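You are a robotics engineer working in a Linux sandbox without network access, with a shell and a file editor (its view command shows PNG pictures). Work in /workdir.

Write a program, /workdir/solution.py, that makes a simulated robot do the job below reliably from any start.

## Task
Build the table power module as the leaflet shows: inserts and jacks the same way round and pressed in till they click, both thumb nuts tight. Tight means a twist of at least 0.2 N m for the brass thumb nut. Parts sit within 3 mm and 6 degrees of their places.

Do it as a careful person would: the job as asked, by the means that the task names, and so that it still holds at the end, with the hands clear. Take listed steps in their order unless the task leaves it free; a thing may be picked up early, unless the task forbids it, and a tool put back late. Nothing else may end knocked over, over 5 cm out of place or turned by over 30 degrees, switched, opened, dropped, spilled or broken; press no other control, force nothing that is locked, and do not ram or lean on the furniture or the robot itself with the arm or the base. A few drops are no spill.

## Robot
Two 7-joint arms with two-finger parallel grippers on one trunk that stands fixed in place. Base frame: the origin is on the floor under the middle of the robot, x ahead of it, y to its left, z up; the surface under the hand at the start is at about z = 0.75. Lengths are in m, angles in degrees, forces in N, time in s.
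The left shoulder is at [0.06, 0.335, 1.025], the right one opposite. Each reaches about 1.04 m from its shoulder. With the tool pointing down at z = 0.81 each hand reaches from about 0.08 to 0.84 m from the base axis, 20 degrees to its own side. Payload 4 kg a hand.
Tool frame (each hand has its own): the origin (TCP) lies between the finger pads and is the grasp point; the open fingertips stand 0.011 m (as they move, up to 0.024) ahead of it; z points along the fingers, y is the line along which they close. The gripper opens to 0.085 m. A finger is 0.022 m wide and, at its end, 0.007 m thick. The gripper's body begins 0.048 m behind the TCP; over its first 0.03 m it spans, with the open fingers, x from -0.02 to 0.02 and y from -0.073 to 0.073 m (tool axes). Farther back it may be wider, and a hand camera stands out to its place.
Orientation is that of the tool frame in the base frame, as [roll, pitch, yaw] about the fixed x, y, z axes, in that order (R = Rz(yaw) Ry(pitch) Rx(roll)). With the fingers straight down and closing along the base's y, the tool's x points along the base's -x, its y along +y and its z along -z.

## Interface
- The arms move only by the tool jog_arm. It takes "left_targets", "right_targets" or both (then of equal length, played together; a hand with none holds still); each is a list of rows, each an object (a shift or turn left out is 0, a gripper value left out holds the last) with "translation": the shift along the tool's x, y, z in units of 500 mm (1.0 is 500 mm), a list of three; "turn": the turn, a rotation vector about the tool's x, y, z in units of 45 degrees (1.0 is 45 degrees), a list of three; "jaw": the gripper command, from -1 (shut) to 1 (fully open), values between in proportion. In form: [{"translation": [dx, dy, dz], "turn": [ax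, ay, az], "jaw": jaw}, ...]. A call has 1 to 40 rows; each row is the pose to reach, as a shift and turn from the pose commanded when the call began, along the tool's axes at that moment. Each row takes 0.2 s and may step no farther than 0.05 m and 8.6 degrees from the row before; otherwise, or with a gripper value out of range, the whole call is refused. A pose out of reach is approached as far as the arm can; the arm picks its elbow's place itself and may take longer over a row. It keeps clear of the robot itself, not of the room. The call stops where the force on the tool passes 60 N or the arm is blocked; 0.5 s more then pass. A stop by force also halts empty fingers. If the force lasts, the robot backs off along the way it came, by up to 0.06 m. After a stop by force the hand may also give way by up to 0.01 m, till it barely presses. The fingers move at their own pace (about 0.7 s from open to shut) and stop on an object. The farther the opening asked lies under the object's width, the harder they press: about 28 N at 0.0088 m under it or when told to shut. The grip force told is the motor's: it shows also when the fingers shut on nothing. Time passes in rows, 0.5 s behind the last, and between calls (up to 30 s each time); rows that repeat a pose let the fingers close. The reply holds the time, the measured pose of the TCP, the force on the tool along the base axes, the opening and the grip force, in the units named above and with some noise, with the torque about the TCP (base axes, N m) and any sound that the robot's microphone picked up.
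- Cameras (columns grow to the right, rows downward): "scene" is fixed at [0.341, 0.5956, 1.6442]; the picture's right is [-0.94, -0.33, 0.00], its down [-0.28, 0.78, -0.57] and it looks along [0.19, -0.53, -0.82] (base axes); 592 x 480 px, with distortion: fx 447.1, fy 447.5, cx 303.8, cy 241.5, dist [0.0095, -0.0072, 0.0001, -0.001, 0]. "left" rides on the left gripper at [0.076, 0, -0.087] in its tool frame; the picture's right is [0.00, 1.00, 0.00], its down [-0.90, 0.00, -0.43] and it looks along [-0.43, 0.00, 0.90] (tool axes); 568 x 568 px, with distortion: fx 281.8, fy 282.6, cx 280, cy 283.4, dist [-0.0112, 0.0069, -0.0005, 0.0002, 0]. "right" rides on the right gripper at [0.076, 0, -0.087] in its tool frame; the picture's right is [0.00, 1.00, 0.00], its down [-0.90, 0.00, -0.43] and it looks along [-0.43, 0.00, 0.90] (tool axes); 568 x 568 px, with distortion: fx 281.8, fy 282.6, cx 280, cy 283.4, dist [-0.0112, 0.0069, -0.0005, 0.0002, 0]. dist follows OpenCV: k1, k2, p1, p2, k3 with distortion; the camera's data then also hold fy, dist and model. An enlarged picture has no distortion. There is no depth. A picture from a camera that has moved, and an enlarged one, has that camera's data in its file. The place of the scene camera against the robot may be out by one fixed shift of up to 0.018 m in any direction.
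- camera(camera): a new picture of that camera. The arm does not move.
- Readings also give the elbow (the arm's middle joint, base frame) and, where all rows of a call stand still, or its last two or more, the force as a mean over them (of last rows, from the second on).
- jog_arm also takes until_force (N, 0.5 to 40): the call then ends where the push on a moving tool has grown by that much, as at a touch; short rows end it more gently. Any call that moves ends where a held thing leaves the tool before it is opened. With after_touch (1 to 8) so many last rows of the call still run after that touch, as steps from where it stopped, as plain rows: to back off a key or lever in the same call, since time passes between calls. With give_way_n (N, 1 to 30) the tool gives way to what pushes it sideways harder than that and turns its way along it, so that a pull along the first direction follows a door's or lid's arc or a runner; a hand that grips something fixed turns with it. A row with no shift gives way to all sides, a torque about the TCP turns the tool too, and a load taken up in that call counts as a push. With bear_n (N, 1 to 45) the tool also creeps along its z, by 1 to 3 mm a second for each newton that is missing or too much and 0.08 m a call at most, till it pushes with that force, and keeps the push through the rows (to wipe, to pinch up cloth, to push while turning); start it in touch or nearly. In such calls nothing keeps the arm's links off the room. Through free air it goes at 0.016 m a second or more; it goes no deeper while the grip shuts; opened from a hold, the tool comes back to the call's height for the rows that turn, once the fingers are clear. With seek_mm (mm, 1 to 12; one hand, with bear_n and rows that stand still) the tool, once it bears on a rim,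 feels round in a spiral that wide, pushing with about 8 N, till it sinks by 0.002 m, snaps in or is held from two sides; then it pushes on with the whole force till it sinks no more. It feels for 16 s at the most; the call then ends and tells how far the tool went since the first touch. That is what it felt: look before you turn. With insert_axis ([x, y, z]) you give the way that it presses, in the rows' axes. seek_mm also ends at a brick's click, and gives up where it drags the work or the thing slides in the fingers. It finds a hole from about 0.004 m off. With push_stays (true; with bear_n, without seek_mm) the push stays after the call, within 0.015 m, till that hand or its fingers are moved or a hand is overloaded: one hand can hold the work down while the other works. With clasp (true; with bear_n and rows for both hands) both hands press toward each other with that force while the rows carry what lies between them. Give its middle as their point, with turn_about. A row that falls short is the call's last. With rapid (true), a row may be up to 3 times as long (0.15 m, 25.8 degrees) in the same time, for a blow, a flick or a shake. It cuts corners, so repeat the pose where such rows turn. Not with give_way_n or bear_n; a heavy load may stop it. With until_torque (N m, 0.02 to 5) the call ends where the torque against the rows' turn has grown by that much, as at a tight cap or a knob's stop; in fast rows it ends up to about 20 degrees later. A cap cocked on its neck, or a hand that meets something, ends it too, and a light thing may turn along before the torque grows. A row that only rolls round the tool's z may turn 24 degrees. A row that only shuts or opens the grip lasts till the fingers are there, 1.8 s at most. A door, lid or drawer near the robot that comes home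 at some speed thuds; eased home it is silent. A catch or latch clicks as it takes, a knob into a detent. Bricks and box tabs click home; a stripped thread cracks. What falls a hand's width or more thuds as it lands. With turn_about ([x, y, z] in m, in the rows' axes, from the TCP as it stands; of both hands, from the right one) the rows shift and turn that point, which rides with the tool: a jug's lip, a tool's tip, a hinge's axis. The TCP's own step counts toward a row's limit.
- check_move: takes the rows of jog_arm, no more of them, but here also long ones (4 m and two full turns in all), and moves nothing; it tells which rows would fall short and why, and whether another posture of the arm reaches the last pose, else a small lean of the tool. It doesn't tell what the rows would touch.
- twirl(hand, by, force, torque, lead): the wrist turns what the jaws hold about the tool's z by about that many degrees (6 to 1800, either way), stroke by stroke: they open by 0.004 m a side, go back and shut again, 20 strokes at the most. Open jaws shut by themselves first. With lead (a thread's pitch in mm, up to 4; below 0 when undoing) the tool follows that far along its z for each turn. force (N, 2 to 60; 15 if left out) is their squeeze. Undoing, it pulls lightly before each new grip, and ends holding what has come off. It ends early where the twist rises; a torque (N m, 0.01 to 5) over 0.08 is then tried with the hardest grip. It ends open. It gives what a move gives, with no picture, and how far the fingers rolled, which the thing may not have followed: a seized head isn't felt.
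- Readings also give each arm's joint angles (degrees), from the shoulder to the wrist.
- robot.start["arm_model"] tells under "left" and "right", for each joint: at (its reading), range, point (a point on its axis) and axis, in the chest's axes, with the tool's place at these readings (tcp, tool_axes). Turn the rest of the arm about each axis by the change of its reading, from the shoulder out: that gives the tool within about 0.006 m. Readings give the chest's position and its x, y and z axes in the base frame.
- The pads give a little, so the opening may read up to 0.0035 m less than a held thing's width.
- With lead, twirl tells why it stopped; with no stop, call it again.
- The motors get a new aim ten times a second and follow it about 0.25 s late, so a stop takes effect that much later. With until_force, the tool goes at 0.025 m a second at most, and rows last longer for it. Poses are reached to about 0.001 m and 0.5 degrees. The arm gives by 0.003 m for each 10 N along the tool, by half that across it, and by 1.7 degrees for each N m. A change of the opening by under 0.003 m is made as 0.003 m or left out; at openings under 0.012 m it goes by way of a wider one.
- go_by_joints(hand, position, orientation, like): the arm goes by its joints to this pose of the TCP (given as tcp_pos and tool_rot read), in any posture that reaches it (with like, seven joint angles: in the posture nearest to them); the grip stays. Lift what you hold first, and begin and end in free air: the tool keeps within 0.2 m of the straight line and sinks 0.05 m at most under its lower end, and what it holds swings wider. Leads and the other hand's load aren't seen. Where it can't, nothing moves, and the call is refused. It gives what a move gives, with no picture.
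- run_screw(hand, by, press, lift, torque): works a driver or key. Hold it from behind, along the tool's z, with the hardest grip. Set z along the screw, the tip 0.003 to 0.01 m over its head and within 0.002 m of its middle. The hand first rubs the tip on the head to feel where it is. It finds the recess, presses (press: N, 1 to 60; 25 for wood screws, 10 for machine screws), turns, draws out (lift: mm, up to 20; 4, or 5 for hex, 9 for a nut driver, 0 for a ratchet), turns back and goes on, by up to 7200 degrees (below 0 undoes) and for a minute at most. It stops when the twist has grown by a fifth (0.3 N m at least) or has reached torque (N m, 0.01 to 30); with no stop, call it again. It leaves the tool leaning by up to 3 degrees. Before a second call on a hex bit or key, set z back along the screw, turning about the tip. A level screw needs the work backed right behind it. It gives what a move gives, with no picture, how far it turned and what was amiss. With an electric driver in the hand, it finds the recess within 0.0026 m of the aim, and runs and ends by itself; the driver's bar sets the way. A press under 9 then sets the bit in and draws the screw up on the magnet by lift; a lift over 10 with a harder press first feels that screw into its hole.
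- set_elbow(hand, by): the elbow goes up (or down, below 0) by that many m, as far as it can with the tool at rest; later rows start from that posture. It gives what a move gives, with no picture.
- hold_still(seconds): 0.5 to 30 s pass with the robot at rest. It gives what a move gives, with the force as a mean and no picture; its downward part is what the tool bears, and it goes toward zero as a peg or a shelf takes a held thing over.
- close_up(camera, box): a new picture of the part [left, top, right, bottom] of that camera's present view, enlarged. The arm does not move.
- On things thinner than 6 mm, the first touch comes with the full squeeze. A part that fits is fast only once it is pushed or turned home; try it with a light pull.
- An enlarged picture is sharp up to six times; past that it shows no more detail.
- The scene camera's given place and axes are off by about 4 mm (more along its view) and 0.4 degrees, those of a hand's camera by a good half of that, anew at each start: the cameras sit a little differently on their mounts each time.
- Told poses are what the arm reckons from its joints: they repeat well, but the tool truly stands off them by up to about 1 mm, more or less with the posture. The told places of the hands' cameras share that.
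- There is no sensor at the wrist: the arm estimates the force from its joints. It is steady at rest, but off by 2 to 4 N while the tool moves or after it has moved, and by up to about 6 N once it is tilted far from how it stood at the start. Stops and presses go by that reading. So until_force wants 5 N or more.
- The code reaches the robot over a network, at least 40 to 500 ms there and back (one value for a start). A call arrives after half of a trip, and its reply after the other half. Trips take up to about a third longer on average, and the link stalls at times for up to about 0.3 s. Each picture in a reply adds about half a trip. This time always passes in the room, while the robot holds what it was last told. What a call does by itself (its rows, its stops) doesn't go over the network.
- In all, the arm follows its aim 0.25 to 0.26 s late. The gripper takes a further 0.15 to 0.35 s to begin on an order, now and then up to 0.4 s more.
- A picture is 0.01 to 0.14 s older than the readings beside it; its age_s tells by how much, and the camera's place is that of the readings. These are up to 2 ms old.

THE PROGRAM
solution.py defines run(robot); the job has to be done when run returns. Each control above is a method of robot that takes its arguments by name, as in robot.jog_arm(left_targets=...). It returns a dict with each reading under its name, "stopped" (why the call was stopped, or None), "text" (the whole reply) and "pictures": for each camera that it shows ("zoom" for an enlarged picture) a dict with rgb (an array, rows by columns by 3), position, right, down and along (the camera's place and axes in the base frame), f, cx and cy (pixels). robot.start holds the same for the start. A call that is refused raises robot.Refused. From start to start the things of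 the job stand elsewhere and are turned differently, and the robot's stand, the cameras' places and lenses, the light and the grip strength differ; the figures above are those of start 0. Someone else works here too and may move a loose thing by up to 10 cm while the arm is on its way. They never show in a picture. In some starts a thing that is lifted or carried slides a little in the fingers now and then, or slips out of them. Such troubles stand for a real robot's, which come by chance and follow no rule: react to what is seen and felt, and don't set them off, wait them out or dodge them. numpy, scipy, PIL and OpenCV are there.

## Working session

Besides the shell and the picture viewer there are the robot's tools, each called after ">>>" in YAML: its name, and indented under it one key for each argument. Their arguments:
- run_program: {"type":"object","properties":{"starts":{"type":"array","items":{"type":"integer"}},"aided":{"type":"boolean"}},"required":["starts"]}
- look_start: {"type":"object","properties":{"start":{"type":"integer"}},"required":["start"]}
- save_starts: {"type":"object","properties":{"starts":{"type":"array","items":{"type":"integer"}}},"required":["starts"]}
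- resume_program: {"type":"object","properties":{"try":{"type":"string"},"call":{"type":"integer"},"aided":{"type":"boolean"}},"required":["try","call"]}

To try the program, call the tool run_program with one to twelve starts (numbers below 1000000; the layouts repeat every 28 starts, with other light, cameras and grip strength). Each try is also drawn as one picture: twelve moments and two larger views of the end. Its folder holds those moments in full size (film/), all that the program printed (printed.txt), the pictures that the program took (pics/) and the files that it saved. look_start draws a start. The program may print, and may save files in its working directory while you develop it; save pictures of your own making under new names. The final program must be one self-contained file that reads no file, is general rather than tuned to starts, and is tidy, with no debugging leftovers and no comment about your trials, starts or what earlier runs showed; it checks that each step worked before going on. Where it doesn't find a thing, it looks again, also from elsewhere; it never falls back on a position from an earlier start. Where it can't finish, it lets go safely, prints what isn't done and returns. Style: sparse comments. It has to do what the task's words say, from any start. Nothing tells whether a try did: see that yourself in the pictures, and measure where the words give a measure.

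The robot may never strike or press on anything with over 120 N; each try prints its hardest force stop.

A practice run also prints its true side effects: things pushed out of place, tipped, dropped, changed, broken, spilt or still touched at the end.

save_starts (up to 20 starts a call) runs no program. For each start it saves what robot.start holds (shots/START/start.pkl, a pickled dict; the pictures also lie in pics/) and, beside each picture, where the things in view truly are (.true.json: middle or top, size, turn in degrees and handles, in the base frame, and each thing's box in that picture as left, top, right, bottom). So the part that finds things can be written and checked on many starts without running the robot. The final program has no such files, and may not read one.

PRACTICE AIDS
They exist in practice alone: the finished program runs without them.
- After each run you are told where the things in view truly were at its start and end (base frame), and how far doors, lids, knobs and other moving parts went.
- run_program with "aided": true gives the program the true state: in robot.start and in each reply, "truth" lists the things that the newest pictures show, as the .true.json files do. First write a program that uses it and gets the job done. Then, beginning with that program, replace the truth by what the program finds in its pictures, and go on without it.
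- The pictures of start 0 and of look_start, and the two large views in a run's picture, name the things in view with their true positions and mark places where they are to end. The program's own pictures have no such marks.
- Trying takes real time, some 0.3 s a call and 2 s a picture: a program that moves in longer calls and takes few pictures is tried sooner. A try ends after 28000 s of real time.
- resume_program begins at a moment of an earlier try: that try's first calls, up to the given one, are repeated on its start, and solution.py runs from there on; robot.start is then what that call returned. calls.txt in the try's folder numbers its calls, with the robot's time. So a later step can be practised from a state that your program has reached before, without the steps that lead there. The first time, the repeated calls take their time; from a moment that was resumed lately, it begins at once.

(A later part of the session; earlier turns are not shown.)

```bash
cd /workdir && sed -n 1,600p solution.py
```

```text
"""Builds the table power module: six inserts, two data jacks, the face frame and two thumb nuts.

Poses are 4 x 4 matrices in the base frame; lengths are in m and angles in degrees.
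"""
import collections
import copy
import functools
import itertools

import cv2
import numpy as np
from scipy import fft
from scipy.spatial.transform import Rotation

MM = 0.001
X, Y, Z = np.eye(3)
TABLE = 0.750
BOARD_TOP = TABLE + 8 * MM


# ---------------------------------------------------------------- geometry

def unit(v):
    return v / np.maximum(np.linalg.norm(v, axis=-1, keepdims=True), 1e-12)


def dot(a, b):
    return np.sum(a * b, axis=-1)


def wrap(angle):
    return (angle + 180) % 360 - 180


def between(a, b):
    return np.degrees(np.arccos(np.clip(dot(unit(a), unit(b)), -1, 1)))


def angle_about(axis, a, b):
    return np.degrees(np.arctan2(dot(np.cross(a, b), axis), dot(a, b) - dot(a, axis) * dot(b, axis)))


def pose(position=(0, 0, 0), axes=np.eye(3)):
    T = np.eye(4)
    T[:3, :3], T[:3, 3] = axes, position
    return T


def turn(axis, angle):
    return pose(axes=Rotation.from_rotvec(np.asarray(axis) * angle, degrees=True).as_matrix())


def swing(a, b):
    """The shortest turn that takes direction a to direction b."""
    return turn(unit(np.cross(a, b)), between(a, b))


def shifted(T, by):
    return pose(by) @ T


def turned(T, by, about=None):
    about = T[:3, 3] if about is None else about
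    return pose(about) @ by @ pose(-about) @ T


def inverse(T):
    return np.linalg.inv(T)


def apply(T, points):
    return points @ np.swapaxes(T[..., :3, :3], -1, -2) + (T[..., None, :3, 3] if T.ndim > 2 else T[:3, 3])


def rotation_vector(T):
    return Rotation.from_matrix(T[:3, :3]).as_rotvec(degrees=True)


def apart(A, B):
    """Distance and angle between two poses."""
    return np.linalg.norm(A[:3, 3] - B[:3, 3]), np.linalg.norm(rotation_vector(inverse(A) @ B))


def blend(A, B, share):
    vector = rotation_vector(inverse(A) @ B)
    return shifted(A @ turn(vector, share), share * (B[:3, 3] - A[:3, 3]))


DOWN = turn(Y, 180)
SIGNS = np.array(list(itertools.product((-1, 1), repeat=3)))


class Boxes:
    """Rectangular blocks, each with a pose and half sizes."""

    def __init__(self, poses=(), halves=()):
        self.poses, self.halves = np.reshape(poses, (-1, 4, 4)), np.reshape(halves, (-1, 3))

    def __add__(self, other):
        return Boxes(np.concatenate([self.poses, other.poses]), np.concatenate([self.halves, other.halves]))

    def moved(self, T):
        return Boxes(T @ self.poses, self.halves)

    def grown(self, by):
        return Boxes(self.poses, self.halves + by)

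    def corners(self):
        return apply(self.poses, SIGNS * self.halves[:, None]).reshape(-1, 3)

    def near(self, point, radius):
        outside = np.maximum(np.abs(apply(inverse(self.poses), point[None])[:, 0]) - self.halves, 0)
        keep = np.linalg.norm(outside, axis=1) < radius
        return Boxes(self.poses[keep], self.halves[keep])

    def crossings(self, points, ways):
        """At what multiples of their ways the lines from the points enter and leave each box."""
        start = apply(inverse(self.poses), points)
        way = ways @ self.poses[:, :3, :3] + 1e-9
        reach = np.sign(way) * self.halves[:, None]
        return ((-reach - start) / way).max(-1), ((reach - start) / way).min(-1)

    def hide(self, points, eye):
        """Which points have a box between them and the eye."""
        hidden = []
        for some in np.array_split(points, 1 + len(points) // 3000):
            enter, leave = self.crossings(some, eye - some)
            hidden.append((np.maximum(enter, 0) < np.minimum(leave, 1)).any(0))
        return np.concatenate(hidden)

    def gaps_below(self, points):
        """How far each point could sink before it meets a box or the table."""
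        enter, leave = self.crossings(points, -Z[None])
        gaps = np.where((enter < leave) & (enter > -0.012), enter, np.inf)
        return np.minimum(gaps.min(0, initial=np.inf), points[:, 2] - TABLE)

    def clearance(self, others, sweep=(0, 0, 0)):
        """The least gap to the other boxes while these are shifted by sweep; negative where they overlap."""
        a, b = (T[..., :3, :3].swapaxes(-1, -2) for T in np.broadcast_arrays(self.poses[:, None], others.poses))
        axes = unit(np.concatenate([a, b] + [np.cross(a, b[..., [i], :] + 1e-6) for i in range(3)], -2))
        sweep = np.array(sweep) / 2
        offset = others.poses[:, :3, 3] - self.poses[:, None, :3, 3] - sweep
        gaps = np.abs(dot(axes, offset[..., None, :])) - np.abs(axes @ sweep)
        gaps -= dot(np.abs(axes @ a.swapaxes(-1, -2)), self.halves[:, None, None])
        gaps -= dot(np.abs(axes @ b.swapaxes(-1, -2)), others.halves[:, None])
        return gaps.max(-1).min(initial=np.inf)


def block(centre, size, yaw=0):
    """One box, given in mm."""
    return Boxes(pose(np.array(centre) * MM) @ turn(Z, yaw), np.array(size) * MM / 2)


# ---------------------------------------------------------------- arms

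UPPER_ARM, FOREARM, HAND = 0.4208, 0.3143, 0.3095
REACH = 0.726
OPEN = 0.085
CARRY = TABLE + 0.145


def tip_ahead(opening):
    """How far the fingertips stand ahead of the TCP."""
    return np.sqrt(0.0575 ** 2 - (opening / 2 - 0.0055) ** 2) - 0.033


class Trouble(Exception):
    """A step went wrong; the scene has to be looked at again."""


class Short(Trouble):
    """An arm did not get as far as it was sent."""


class Arm:
    def __init__(self, job, name):
        self.job, self.name = job, name
        self.side = 1 if name == 'left' else -1
        self.shoulder = np.array(job.state['chest position']) + [0.06, 0.335 * self.side, 0]
        self.mount, self.board_tint = np.eye(4), None
        self.parked, self.load, self.width, self.idle = False, None, 0.0, 0.0

    def reading(self, key):
        return np.array(self.job.state[f'{self.name}_{key}'], float)

    @property
    def pose(self):
        axes = Rotation.from_euler('xyz', self.reading('tool_rot'), degrees=True).as_matrix()
        return pose(self.reading('tcp_pos'), axes)

    @property
    def opening(self):
        return float(self.reading('grip_width'))

    @property
    def force(self):
        return self.reading('ft_force')

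    def links(self, position, z):
        """Directions of upper arm and forearm with the elbow up, the elbow's axis and the wrist's distance."""
        wrist = position - HAND * z - self.shoulder
        span = np.linalg.norm(wrist, axis=-1, keepdims=True)
        out = wrist / span
        up = unit(Z - out[..., 2:] * out)
        along = np.clip((UPPER_ARM ** 2 - FOREARM ** 2 + span ** 2) / (2 * span), -UPPER_ARM, UPPER_ARM)
        elbow = along * out + np.sqrt(UPPER_ARM ** 2 - along ** 2) * up
        return elbow / UPPER_ARM, unit(wrist - elbow), np.cross(up, out), span[..., 0]

    def joints(self, T):
        """Joint angles for tool poses with the elbow up, and the distance from shoulder to wrist."""
        z = T[..., :3, 2]
        upper, fore, hinge, span = self.links(T[..., :3, 3], z)
        wrist_hinge = unit(np.cross(fore, z))
        angles = [-self.side * angle_about(Z, Y, hinge), angle_about(hinge, Z, upper), 0 * span, between(upper, fore),
                  self.side * angle_about(fore, hinge, wrist_hinge), between(fore, z),
                  self.side * angle_about(z, wrist_hinge, -T[..., :3, 1])]
        return np.stack(angles, -1), span

    def strain(self, T):
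        """0 for a comfortable pose, growing towards the arm's limits and infinite beyond them."""
        q, span = self.joints(T)
        q = np.moveaxis(np.abs(q), -1, 0)
        across = -self.side * (T[..., 1, 3] - HAND * T[..., 1, 2])
        used = np.stack([(span - 0.695) / (REACH - 0.695), (0.42 - span) / 0.09, (q[4] - 75) / 40,
                         (q[5] - 105) / 9, (40 - q[5]) / 20, (q[6] - 130) / 32, (across - 0.15) / 0.13])
        return np.where(used.max(0) > 1, np.inf, np.sum(np.maximum(used, 0) ** 2, 0))

    def detour(self, T):
        """A small cost for poses that are far from the hand's present one."""
        here = self.pose
        agreement = np.einsum('...ij,ij', T[..., :3, :3], here[:3, :3])
        return np.linalg.norm(T[..., :2, 3] - here[:2, 3], axis=-1) * 2 + 0.3 * np.sqrt(np.maximum(3 - agreement, 0))

    def leaned(self, T, reach=REACH - 0.008):
        """T, leaned outwards as far as the reach demands."""
        out = unit((T[:3, 3] - self.shoulder) * [1, 1, 0])
        for _ in range(120):
            if self.joints(T)[1] <= reach:
                break
            T = turned(T, turn(np.cross(out, Z), 0.5))
        return T

    def either_way(self, T):
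        """T or T rolled by half a turn, whichever suits the wrist better."""
        return min((T, T @ turn(Z, 180)), key=lambda V: abs(self.joints(V)[0][6]))

    def with_roll(self, position, z, roll):
        fore = self.links(position, z)[1]
        y = -turn(z, self.side * roll)[:3, :3] @ unit(np.cross(fore, z))
        return pose(position, np.stack([np.cross(y, z), y, z], 1))

    def send(self, path, opening=None, **options):
        """One call through the poses of path, given as steps from where the tool is."""
        back = inverse(self.pose)
        rows = [{'translation': ((back @ T)[:3, 3] / 0.5).tolist(), 'turn': (rotation_vector(back @ T) / 45).tolist()}
                for T in path]
        return self.jog(rows, opening, **options)

    def jog(self, rows, opening=None, **options):
        if opening is not None:
            rows = [dict(row, jaw=float(np.clip(2 * opening / OPEN - 1, -1, 1))) for row in rows]
        self.parked = False
        return self.job.act('jog_arm', **{f'{self.name}_targets': rows}, **options)

    def follow(self, corners, opening=None, step=0.045, **options):
        """Runs through the corners at an even pace, easing in and out, in as few calls as may be."""
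        corners = [self.pose] + list(corners)
        gaps = np.array([apart(a, b) for a, b in zip(corners, corners[1:])])
        marks = np.concatenate([[0], np.cumsum(np.maximum(gaps[:, 0] / step, gaps[:, 1] / 7.0) + 1e-6)])
        count = int(np.ceil(marks[-1]))
        paces = np.ones(count) if count < 3 else np.concatenate([[0.5], np.ones(count - 1), [0.5]])
        path = []
        for mark in np.cumsum(paces) / paces.sum() * marks[-1]:
            i = min(np.searchsorted(marks, mark, 'right'), len(corners) - 1)
            path.append(blend(corners[i - 1], corners[i], (mark - marks[i - 1]) / (marks[i] - marks[i - 1])))
        while path:
            here = self.pose
            count = len(list(itertools.takewhile(lambda T: apart(here, T)[1] < 95, path[:40])))
            reply = self.send(path[:count], opening, **options)
            if reply['stopped']:
                break
            if count < len(path) and np.any(np.array(apart(self.pose, path[count - 1])) > (0.004, 1.2)):
                raise Short(f'the {self.name} arm fell short')
            path = path[count:]
        return reply

    def move(self, corners, opening=None, step=0.045):
        """A move through free air that has to arrive."""
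        reply = self.follow(corners, opening, step)
        if reply['stopped']:
            raise Trouble(f'the {self.name} arm was stopped: {reply["stopped"]}')
        if np.any(np.array(apart(self.pose, corners[-1])) > (0.008, 3)):
            raise Short(f'the {self.name} arm fell short')

    def creep(self, corners, opening=None, limit=8, step=0.005):
        """A slow move that ends at a touch; tells whether it arrived."""
        for _ in range(3):
            before = self.pose
            reply = self.follow(corners, opening, step, until_force=limit)
            if not reply['stopped'] or apart(self.pose, corners[-1])[0] < 1.5 * MM:
                return True
            if apart(self.pose, before)[0] < 2 * MM:
                break
            corners = corners[-1:]
        return False

    def rise(self, height):
        self.send([shifted(self.pose, height * Z)])

    def lift_off(self):
        """Rises from the work; the move is cut short once where the fingers lose touch with it."""
        goal = self.leaned(shifted(self.pose, 0.05 * upwards(self.pose)), REACH)
        if self.follow([goal])['stopped']:
            self.move([goal])

    def grip(self, opening):
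        self.jog([{}], opening)

    def check_load(self):
        if self.opening < self.width - 0.005:
            name, self.load = self.load.shape.name, None
            raise Trouble(f'the {name} slipped out')

    def bear(self, force, rows, **options):
        """Pushes straight down with that force."""
        self.jog([{}] * rows, bear_n=force, insert_axis=(-self.pose[2, :3]).tolist(), **options)

    def relax(self, rest=1):
        """Gently takes a push back to about that force, so that nothing jumps when the fingers open."""
        for _ in range(4):
            surplus = self.force[2] - self.idle - rest
            if surplus < 2.5:
                return
            self.follow([shifted(self.pose, min(surplus / 1400, 0.025) * Z)], step=0.003)

    def bend(self, position, z):
        """The direction in which the wrist bends while the forearm is not rolled."""
        _, fore, hinge, _ = self.links(position, z)
        return np.cross(hinge, fore)

    def route(self, goal, height):
        """Corners that lead up, across with the wrist bent and rolling the way that it can, and down to the goal."""
        start = self.pose
        if np.all(np.array(apart(start, goal)) < (0.02, 12)):
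            return [goal]
        a, b = (self.leaned(shifted(T, Z * max(height - T[2, 3], 0)), REACH if T[2, 3] >= height else REACH - 0.008)
                for T in (start, goal))
        actual = self.reading('joint angles')[6]
        rolls = actual + wrap(self.joints(a)[0][6] - actual), self.joints(b)[0][6]
        bends = [T[:3, 2] @ self.bend(T[:3, 3], T[:3, 2]) for T in (a, b)]
        across = []
        for share in np.linspace(0, 1, 25)[1:-1]:
            mix = np.array([1 - share, share])
            position, z = mix @ [a[:3, 3], b[:3, 3]], unit(mix @ [a[:3, 2], b[:3, 2]])
            for _ in range(200):
                bend = self.bend(position, z)
                if z @ bend >= min(mix @ bends + 1.2 * mix.prod(), 0.55):
                    break
                z = unit(z + 0.005 * bend)
            across.append(self.leaned(self.with_roll(position, z, mix @ rolls), REACH))
        return [a] + across + [b, goal]

    def go(self, goal, opening=None, height=CARRY):
        """Follows the route; where a joint runs out on it, goes round by the joints, higher up."""
        try:
            self.move(self.route(goal, height), opening)
        except Short:
            self.follow([shifted(self.pose, 0.08 * Z)])
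            self.by_joints(self.leaned(shifted(goal, max(height + 0.08 - goal[2, 3], 0) * Z)))
            self.move([goal], opening)

    def travel(self, goal, opening=None, height=CARRY):
        self.job.make_way(self)
        self.go(goal, opening, height)
        if abs(self.elbow_swing()) > 35:
            self.job.act('set_elbow', hand=self.name, by=0.3)
        self.idle = self.force[2]

    def elbow_swing(self):
        """How far the elbow stands from its highest place, as an angle about the line from shoulder to wrist."""
        T = self.pose
        out = unit(T[:3, 3] - HAND * T[:3, 2] - self.shoulder)
        return angle_about(out, Z, self.reading('elbow') - self.shoulder)

    def by_joints(self, T):
        self.parked = False
        self.job.act('go_by_joints', hand=self.name, position=T[:3, 3].tolist(), like=self.joints(T)[0].tolist(),
                     orientation=Rotation.from_matrix(T[:3, :3]).as_euler('xyz', degrees=True).tolist())


# ---------------------------------------------------------------- shapes
# Every part has the channel's axes when it is in place: x away from the labelled side, y towards the gland, z up.

BODY, MARK = 0, 1


class Shape:
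    """Edge points to match with pictures, and boxes for what a thing hides and blocks. Sizes are given in mm."""

    def __init__(self, name, colour, size, spacing):
        self.name, self.colour, self.half, self.spacing = name, colour, np.array(size) * MM / 2, spacing
        self.rows, self.rods, self.boxes = [], [], Boxes()

    def edge(self, point, along, face, other, bevel=0, crease=1, sign=0, group=BODY):
        self.rows.append([*(np.array(point) * MM), *along, *face, *other, bevel * MM, crease, sign, group])

    def spread(self, length):
        count = max(1, round(length / self.spacing))
        return ((np.arange(count) + 0.5) / count - 0.5) * length

    def block(self, centre, size, yaw=0):
        self.boxes += block(centre, size, yaw)
        return self

    def cuboid(self, radius):
        axes, inner = np.eye(3), self.half / MM - radius
        for i, a, b in itertools.product(range(3), (-1, 1), (-1, 1)):
            face, other = a * axes[(i + 1) % 3], b * axes[(i + 2) % 3]
            for s in self.spread(2 * inner[i] - 1):
                self.edge((face + other) * inner + s * axes[i], axes[i], face, other, radius, 0.4)
        return self.block((0, 0, 0), 2 * self.half / MM)

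    def outline(self, centre, size, corner=0.0, wall=0, face=1, **look):
        """A level rounded rectangle; wall is 1 on a body, -1 on a hole, 0 on a print; sign 1 is lighter outside."""
        inner = np.array([size[0] / 2 - corner, size[1] / 2 - corner, 0])
        points = []
        for quarter in range(4):
            axes = turn(Z, 90 * quarter)[:3, :3]
            out, along = axes[:, 0], axes[:, 1]
            length = 2 * inner @ np.abs(along)
            if length > 0.9:
                points += [(out * (inner + corner) + s * along, out) for s in self.spread(length - 0.4)]
            if corner:
                for angle in self.spread(corner * np.pi / 2) / corner + np.pi / 4:
                    slant = np.cos(angle) * out + np.sin(angle) * along
                    points.append(((out + along) * inner + corner * slant, slant))
        for point, out in points:
            self.edge(point + centre, np.cross(face * Z, out), face * Z, wall * out if wall else face * Z, **look)
        return self

    def circle(self, centre, radius, **look):
        return self.outline(centre, (2 * radius, 2 * radius), radius, **look)

    def mark(self, x, y, size, sign, corner=0.0):
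        return self.outline((x, y, self.half[2] / MM), size, corner, sign=sign, group=MARK)

    def rod(self, x, y, radius, low, high):
        """An upright cylinder, of which the two flanks show."""
        self.rods += [(x * MM, y * MM, ((low + high) / 2 + s) * MM, side * radius * MM)
                      for s in self.spread(high - low) for side in (-1, 1)]
        for yaw in (0, 45, 90, 135):
            self.block((x, y, (low + high) / 2), (1.94 * radius, 0.8 * radius, high - low), yaw)
        return self

    def done(self):
        self.rows, self.rods = np.array(self.rows), np.reshape(self.rods, (-1, 4))
        self.points, self.along, self.face, self.other = (self.rows[:, i:i + 3] for i in (0, 3, 6, 9))
        self.bevel, self.crease, self.sign, self.group = self.rows[:, 12:].T
        self.skin = self.points + self.bevel[:, None] * (self.face + self.other)
        return self

    def joined(self, other, offset):
        """This shape with another one added at that offset."""
        both = copy.copy(self)
        both.rows = np.vstack([self.rows, other.rows + np.pad(offset, (0, 13))])
        both.rods = np.vstack([self.rods, other.rods + np.pad(offset, (0, 1))])
        both.boxes = self.boxes + other.boxes.moved(pose(offset))
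        return both.done()

    def edges(self, T, eye):
        """Edge points seen from the eye: place, sideways direction, polarity, group and weight."""
        eye = apply(inverse(T), eye)
        sight = unit(eye - self.points)
        facing, beside = dot(self.face, sight), dot(self.other, sight)
        across = unit(np.cross(self.along, sight))
        middle = unit(self.face + self.other)
        rim = np.minimum(facing, beside) < 0.05
        outward = across * np.sign(dot(across, middle))[:, None]
        points = self.points + self.bevel[:, None] * np.where(rim[:, None], outward, middle)
        weight = (np.maximum(facing, beside) > np.where(self.group == MARK, 0.3, 0.05)) \
            * np.where(rim, 1.0, self.crease) * np.linalg.norm(np.cross(self.along, sight), axis=1) ** 2
        sign, group = self.sign, self.group
        if len(self.rods):
            flank = np.cross(Z, unit(eye - self.rods[:, :3]))
            points = np.vstack([points, self.rods[:, :3] + self.rods[:, 3:] * unit(flank)])
            across = np.vstack([across, unit(flank)])
            weight = np.concatenate([weight, dot(flank, flank)])
            sign, group = (np.concatenate([v, np.zeros(len(flank))]) for v in (sign, group))
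        keep = weight > 0.05
        if len(self.boxes.poses) > 1:
            keep[keep] = ~self.boxes.grown(-0.5 * MM).hide(points[keep], eye)
        return apply(T, points[keep]), across[keep] @ T[:3, :3].T, sign[keep], group[keep], weight[keep]


def insert_shape(name, colour):
    return Shape(f'{name} insert', colour, (45, 45, 38), 1.6).cuboid(0.8)


def jack_shape(colour):
    jack = Shape(f'{colour} jack', colour, (16.6, 14.6, 28), 1.0).cuboid(0.6)
    port = np.array([(5.95, 5.8), (-1.9, 5.8), (-1.9, 2.9), (-5.3, 2.9)])
    port = np.vstack([port, port[::-1] * (1, -1)])
    for a, b in zip(port, np.roll(port, -1, 0)):
        along = unit(b - a)
        for s in jack.spread(np.linalg.norm(b - a) - 0.4):
            jack.edge((*((a + b) / 2 + s * along), 14), (*along, 0), Z, Z, sign=1, group=MARK)
    return jack.done()


def nut_shape():
    nut = Shape('thumb nut', 'yellow', (26, 26, 15), 1.2).rod(0, 0, 12.9, -1.2, 6.7).rod(0, 0, 8, -7.5, -2)
    nut.circle((0, 0, 7.5), 12.05).circle((0, 0, -7.5), 8.3, wall=1, face=-1)
    nut.circle((0, 0, 6.5), 12.8, wall=1, crease=0).circle((0, 0, -1.2), 12.6, wall=1, face=-1)
    # Only the bore tells well which end is up, so it counts three times.
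    for _ in range(3):
        nut.circle((0, 0, 7.5), 3.3, sign=1, group=MARK).circle((0, 0, -7.5), 4.15, face=-1, sign=1, group=MARK)
    return nut.done()


def frame_shape():
    frame = Shape('face frame', 'grey', (58, 364, 12), 3.0)
    frame.outline((0, 0, 6), (58.2, 364.2), 8.5).outline((0, 0, 6), (46.2, 286.6))
    frame.outline((0, 0, -6), (58.2, 364.2), 8.5, wall=1, face=-1, crease=0)
    for side in (-1, 1):
        frame.block((26.07 * side, 0, 0), (5.85, 350, 12)).block((0, 162.6 * side, 0), (55, 38.7, 12))
        frame.circle((0, STUD * side, 6), 3.4, sign=1, group=MARK)
        frame.circle((0, STUD * side, -6), 5.1, face=-1, sign=1, group=MARK)
    return frame.done()


def channel_shape():
    """The origin is in the middle of the channel's top."""
    channel = Shape('channel', 'grey', (96, 364, 76), 3.0)
    channel.outline((0, 0, 0), (58, 364), 5, wall=1).outline((0, 0, -32), (96, 364), wall=1)
    channel.block((0, 0, -35), (96, 364, 6)).block(GLAND, (22, 18, 22))
    for y in BAYS:
        channel.outline((0, y, 0), (45.5, 45.5), wall=-1).block((0, y - 24, -13), (46, 2.5, 26))
        for offset in (-12, 0, 12):
            channel.outline((0, y + offset, -25.8), (16, 4), group=MARK)
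    channel.spacing = 1.5
    for side in (-1, 1):
        channel.block((25.87 * side, 0, -18), (6.25, 356, 36)).block((0, 162.3 * side, -18), (56, 39.2, 36))
        channel.rod(0, STUD * side, 3, 0, 27).circle((0, STUD * side, 28), 2)
    return channel.done()


BAYS, STUD, GLAND = [(2.5 - i) * 48 for i in range(6)], 164, (0, 191, -19)
SWITCH = insert_shape('switch', 'red').mark(0, 0, (34.4, 22), 1, 3).mark(0, 0, (31.8, 19.3), -1, 2) \
    .mark(8.7, 0, (8.3, 1.5), -1).mark(-8.5, 0, (8.2, 8.2), -1, 4.1).mark(-8.5, 0, (6, 6), 1, 3).done()
SOCKET = insert_shape('socket', 'grey').mark(0, 0, (36.4, 36.4), -1, 18.2).mark(4.6, 6.4, (8.7, 2.6), 1) \
    .mark(4.6, -6.5, (7.8, 2.6), 1).mark(-7.8, 0, (5.6, 5.6), 1, 2.8).done()
CHARGER = insert_shape('charger', 'blue').mark(8.3, 0, (7.3, 15.6), -1).mark(8.3, 0, (5.5, 13.8), 1) \
    .mark(-8.1, 0, (4.8, 11), -1, 2.4).mark(-8.1, 0, (3.4, 9.6), 1, 1.7).done()
DATA = insert_shape('data', 'grey').mark(0, 10.5, (17.2, 15.2), 1).mark(0, -10.5, (17.2, 15.2), 1) \
    .mark(-15.5, 10.5, (6, 12), 0).mark(-15.5, -10.5, (6, 12), 0).done()
INSERTS, JACKS = (SWITCH, SOCKET, CHARGER, DATA), (jack_shape('yellow'), jack_shape('green'))
NUT, FRAME, CHANNEL = nut_shape(), frame_shape(), channel_shape()
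BOARD = Shape('board', 'grey', (310, 800, 8), 6.0).block((0, 0, 0), (310, 800, 8)) \
    .outline((0, 0, 4), (310, 800), wall=1).done()

# The leaflet's steps: each part and where its middle ends, from the channel's origin.
STEPS = [(shape, pose((0, y * MM, z * MM))) for shape, y, z in (
    *zip((SWITCH, SOCKET, SOCKET, SOCKET, CHARGER, DATA), BAYS, [-7] * 6),
    (JACKS[0], BAYS[5] + 10.5, 10), (JACKS[1], BAYS[5] - 10.5, 10),
    (FRAME, 0, 6), (NUT, STUD, 19.5), (NUT, -STUD, 19.5))]


def finger_boxes(opening):
    """The fingers and their links, in the tool frame."""
    tip, side, boxes = tip_ahead(opening) / MM, opening / MM / 2, Boxes()
    for y, z, size in ((side + 3.5, tip - 7, (22, 7, 14)), (side + 5.5, tip - 26, (22, 11, 24)),
                       (side + 13, tip - 49, (27, 28, 22)), (side / 2 + 30, -63, (40, 44, 30))):
        boxes += block((0, y, z), size) + block((0, -y, z), size)
    return boxes


PALM = block((0, 0, -95), (76, 100, 54)) + block((0, 0, -235), (90, 90, 230))
EYE = np.array([0.076, 0, -0.087])
CAMERA = block((0, 0, -10), (48, 48, 30)).moved(pose(EYE) @ turn(Y, -25.5))


# ---------------------------------------------------------------- pictures

FREE = (0.02, 0.02, 0.02, 30, 30, 30)
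LEVEL = (0.02, 0.02, 1e-6, 1e-4, 1e-4, 30)


def chroma(rgb):
    """Redness and blueness against green, which light and shade hardly change."""
    level = np.log(rgb + 3)
    return np.stack([level[..., 0] - level[..., 1], level[..., 2] - level[..., 1]], -1)


def board_chroma(rgb):
    """The greenest of the colours that fill much of the picture."""
    tints = chroma(cv2.GaussianBlur(rgb, (0, 0), 1.5))[rgb[..., 1] >= np.percentile(rgb[..., 1], 35)]
    greens = tints[np.argsort(tints @ (1, 0.5))[:len(tints) // 8]]
    for _ in range(3):
        distance = np.linalg.norm(tints - np.median(greens, 0), axis=1)
        greens = tints[distance < distance.min() + 0.12]
```

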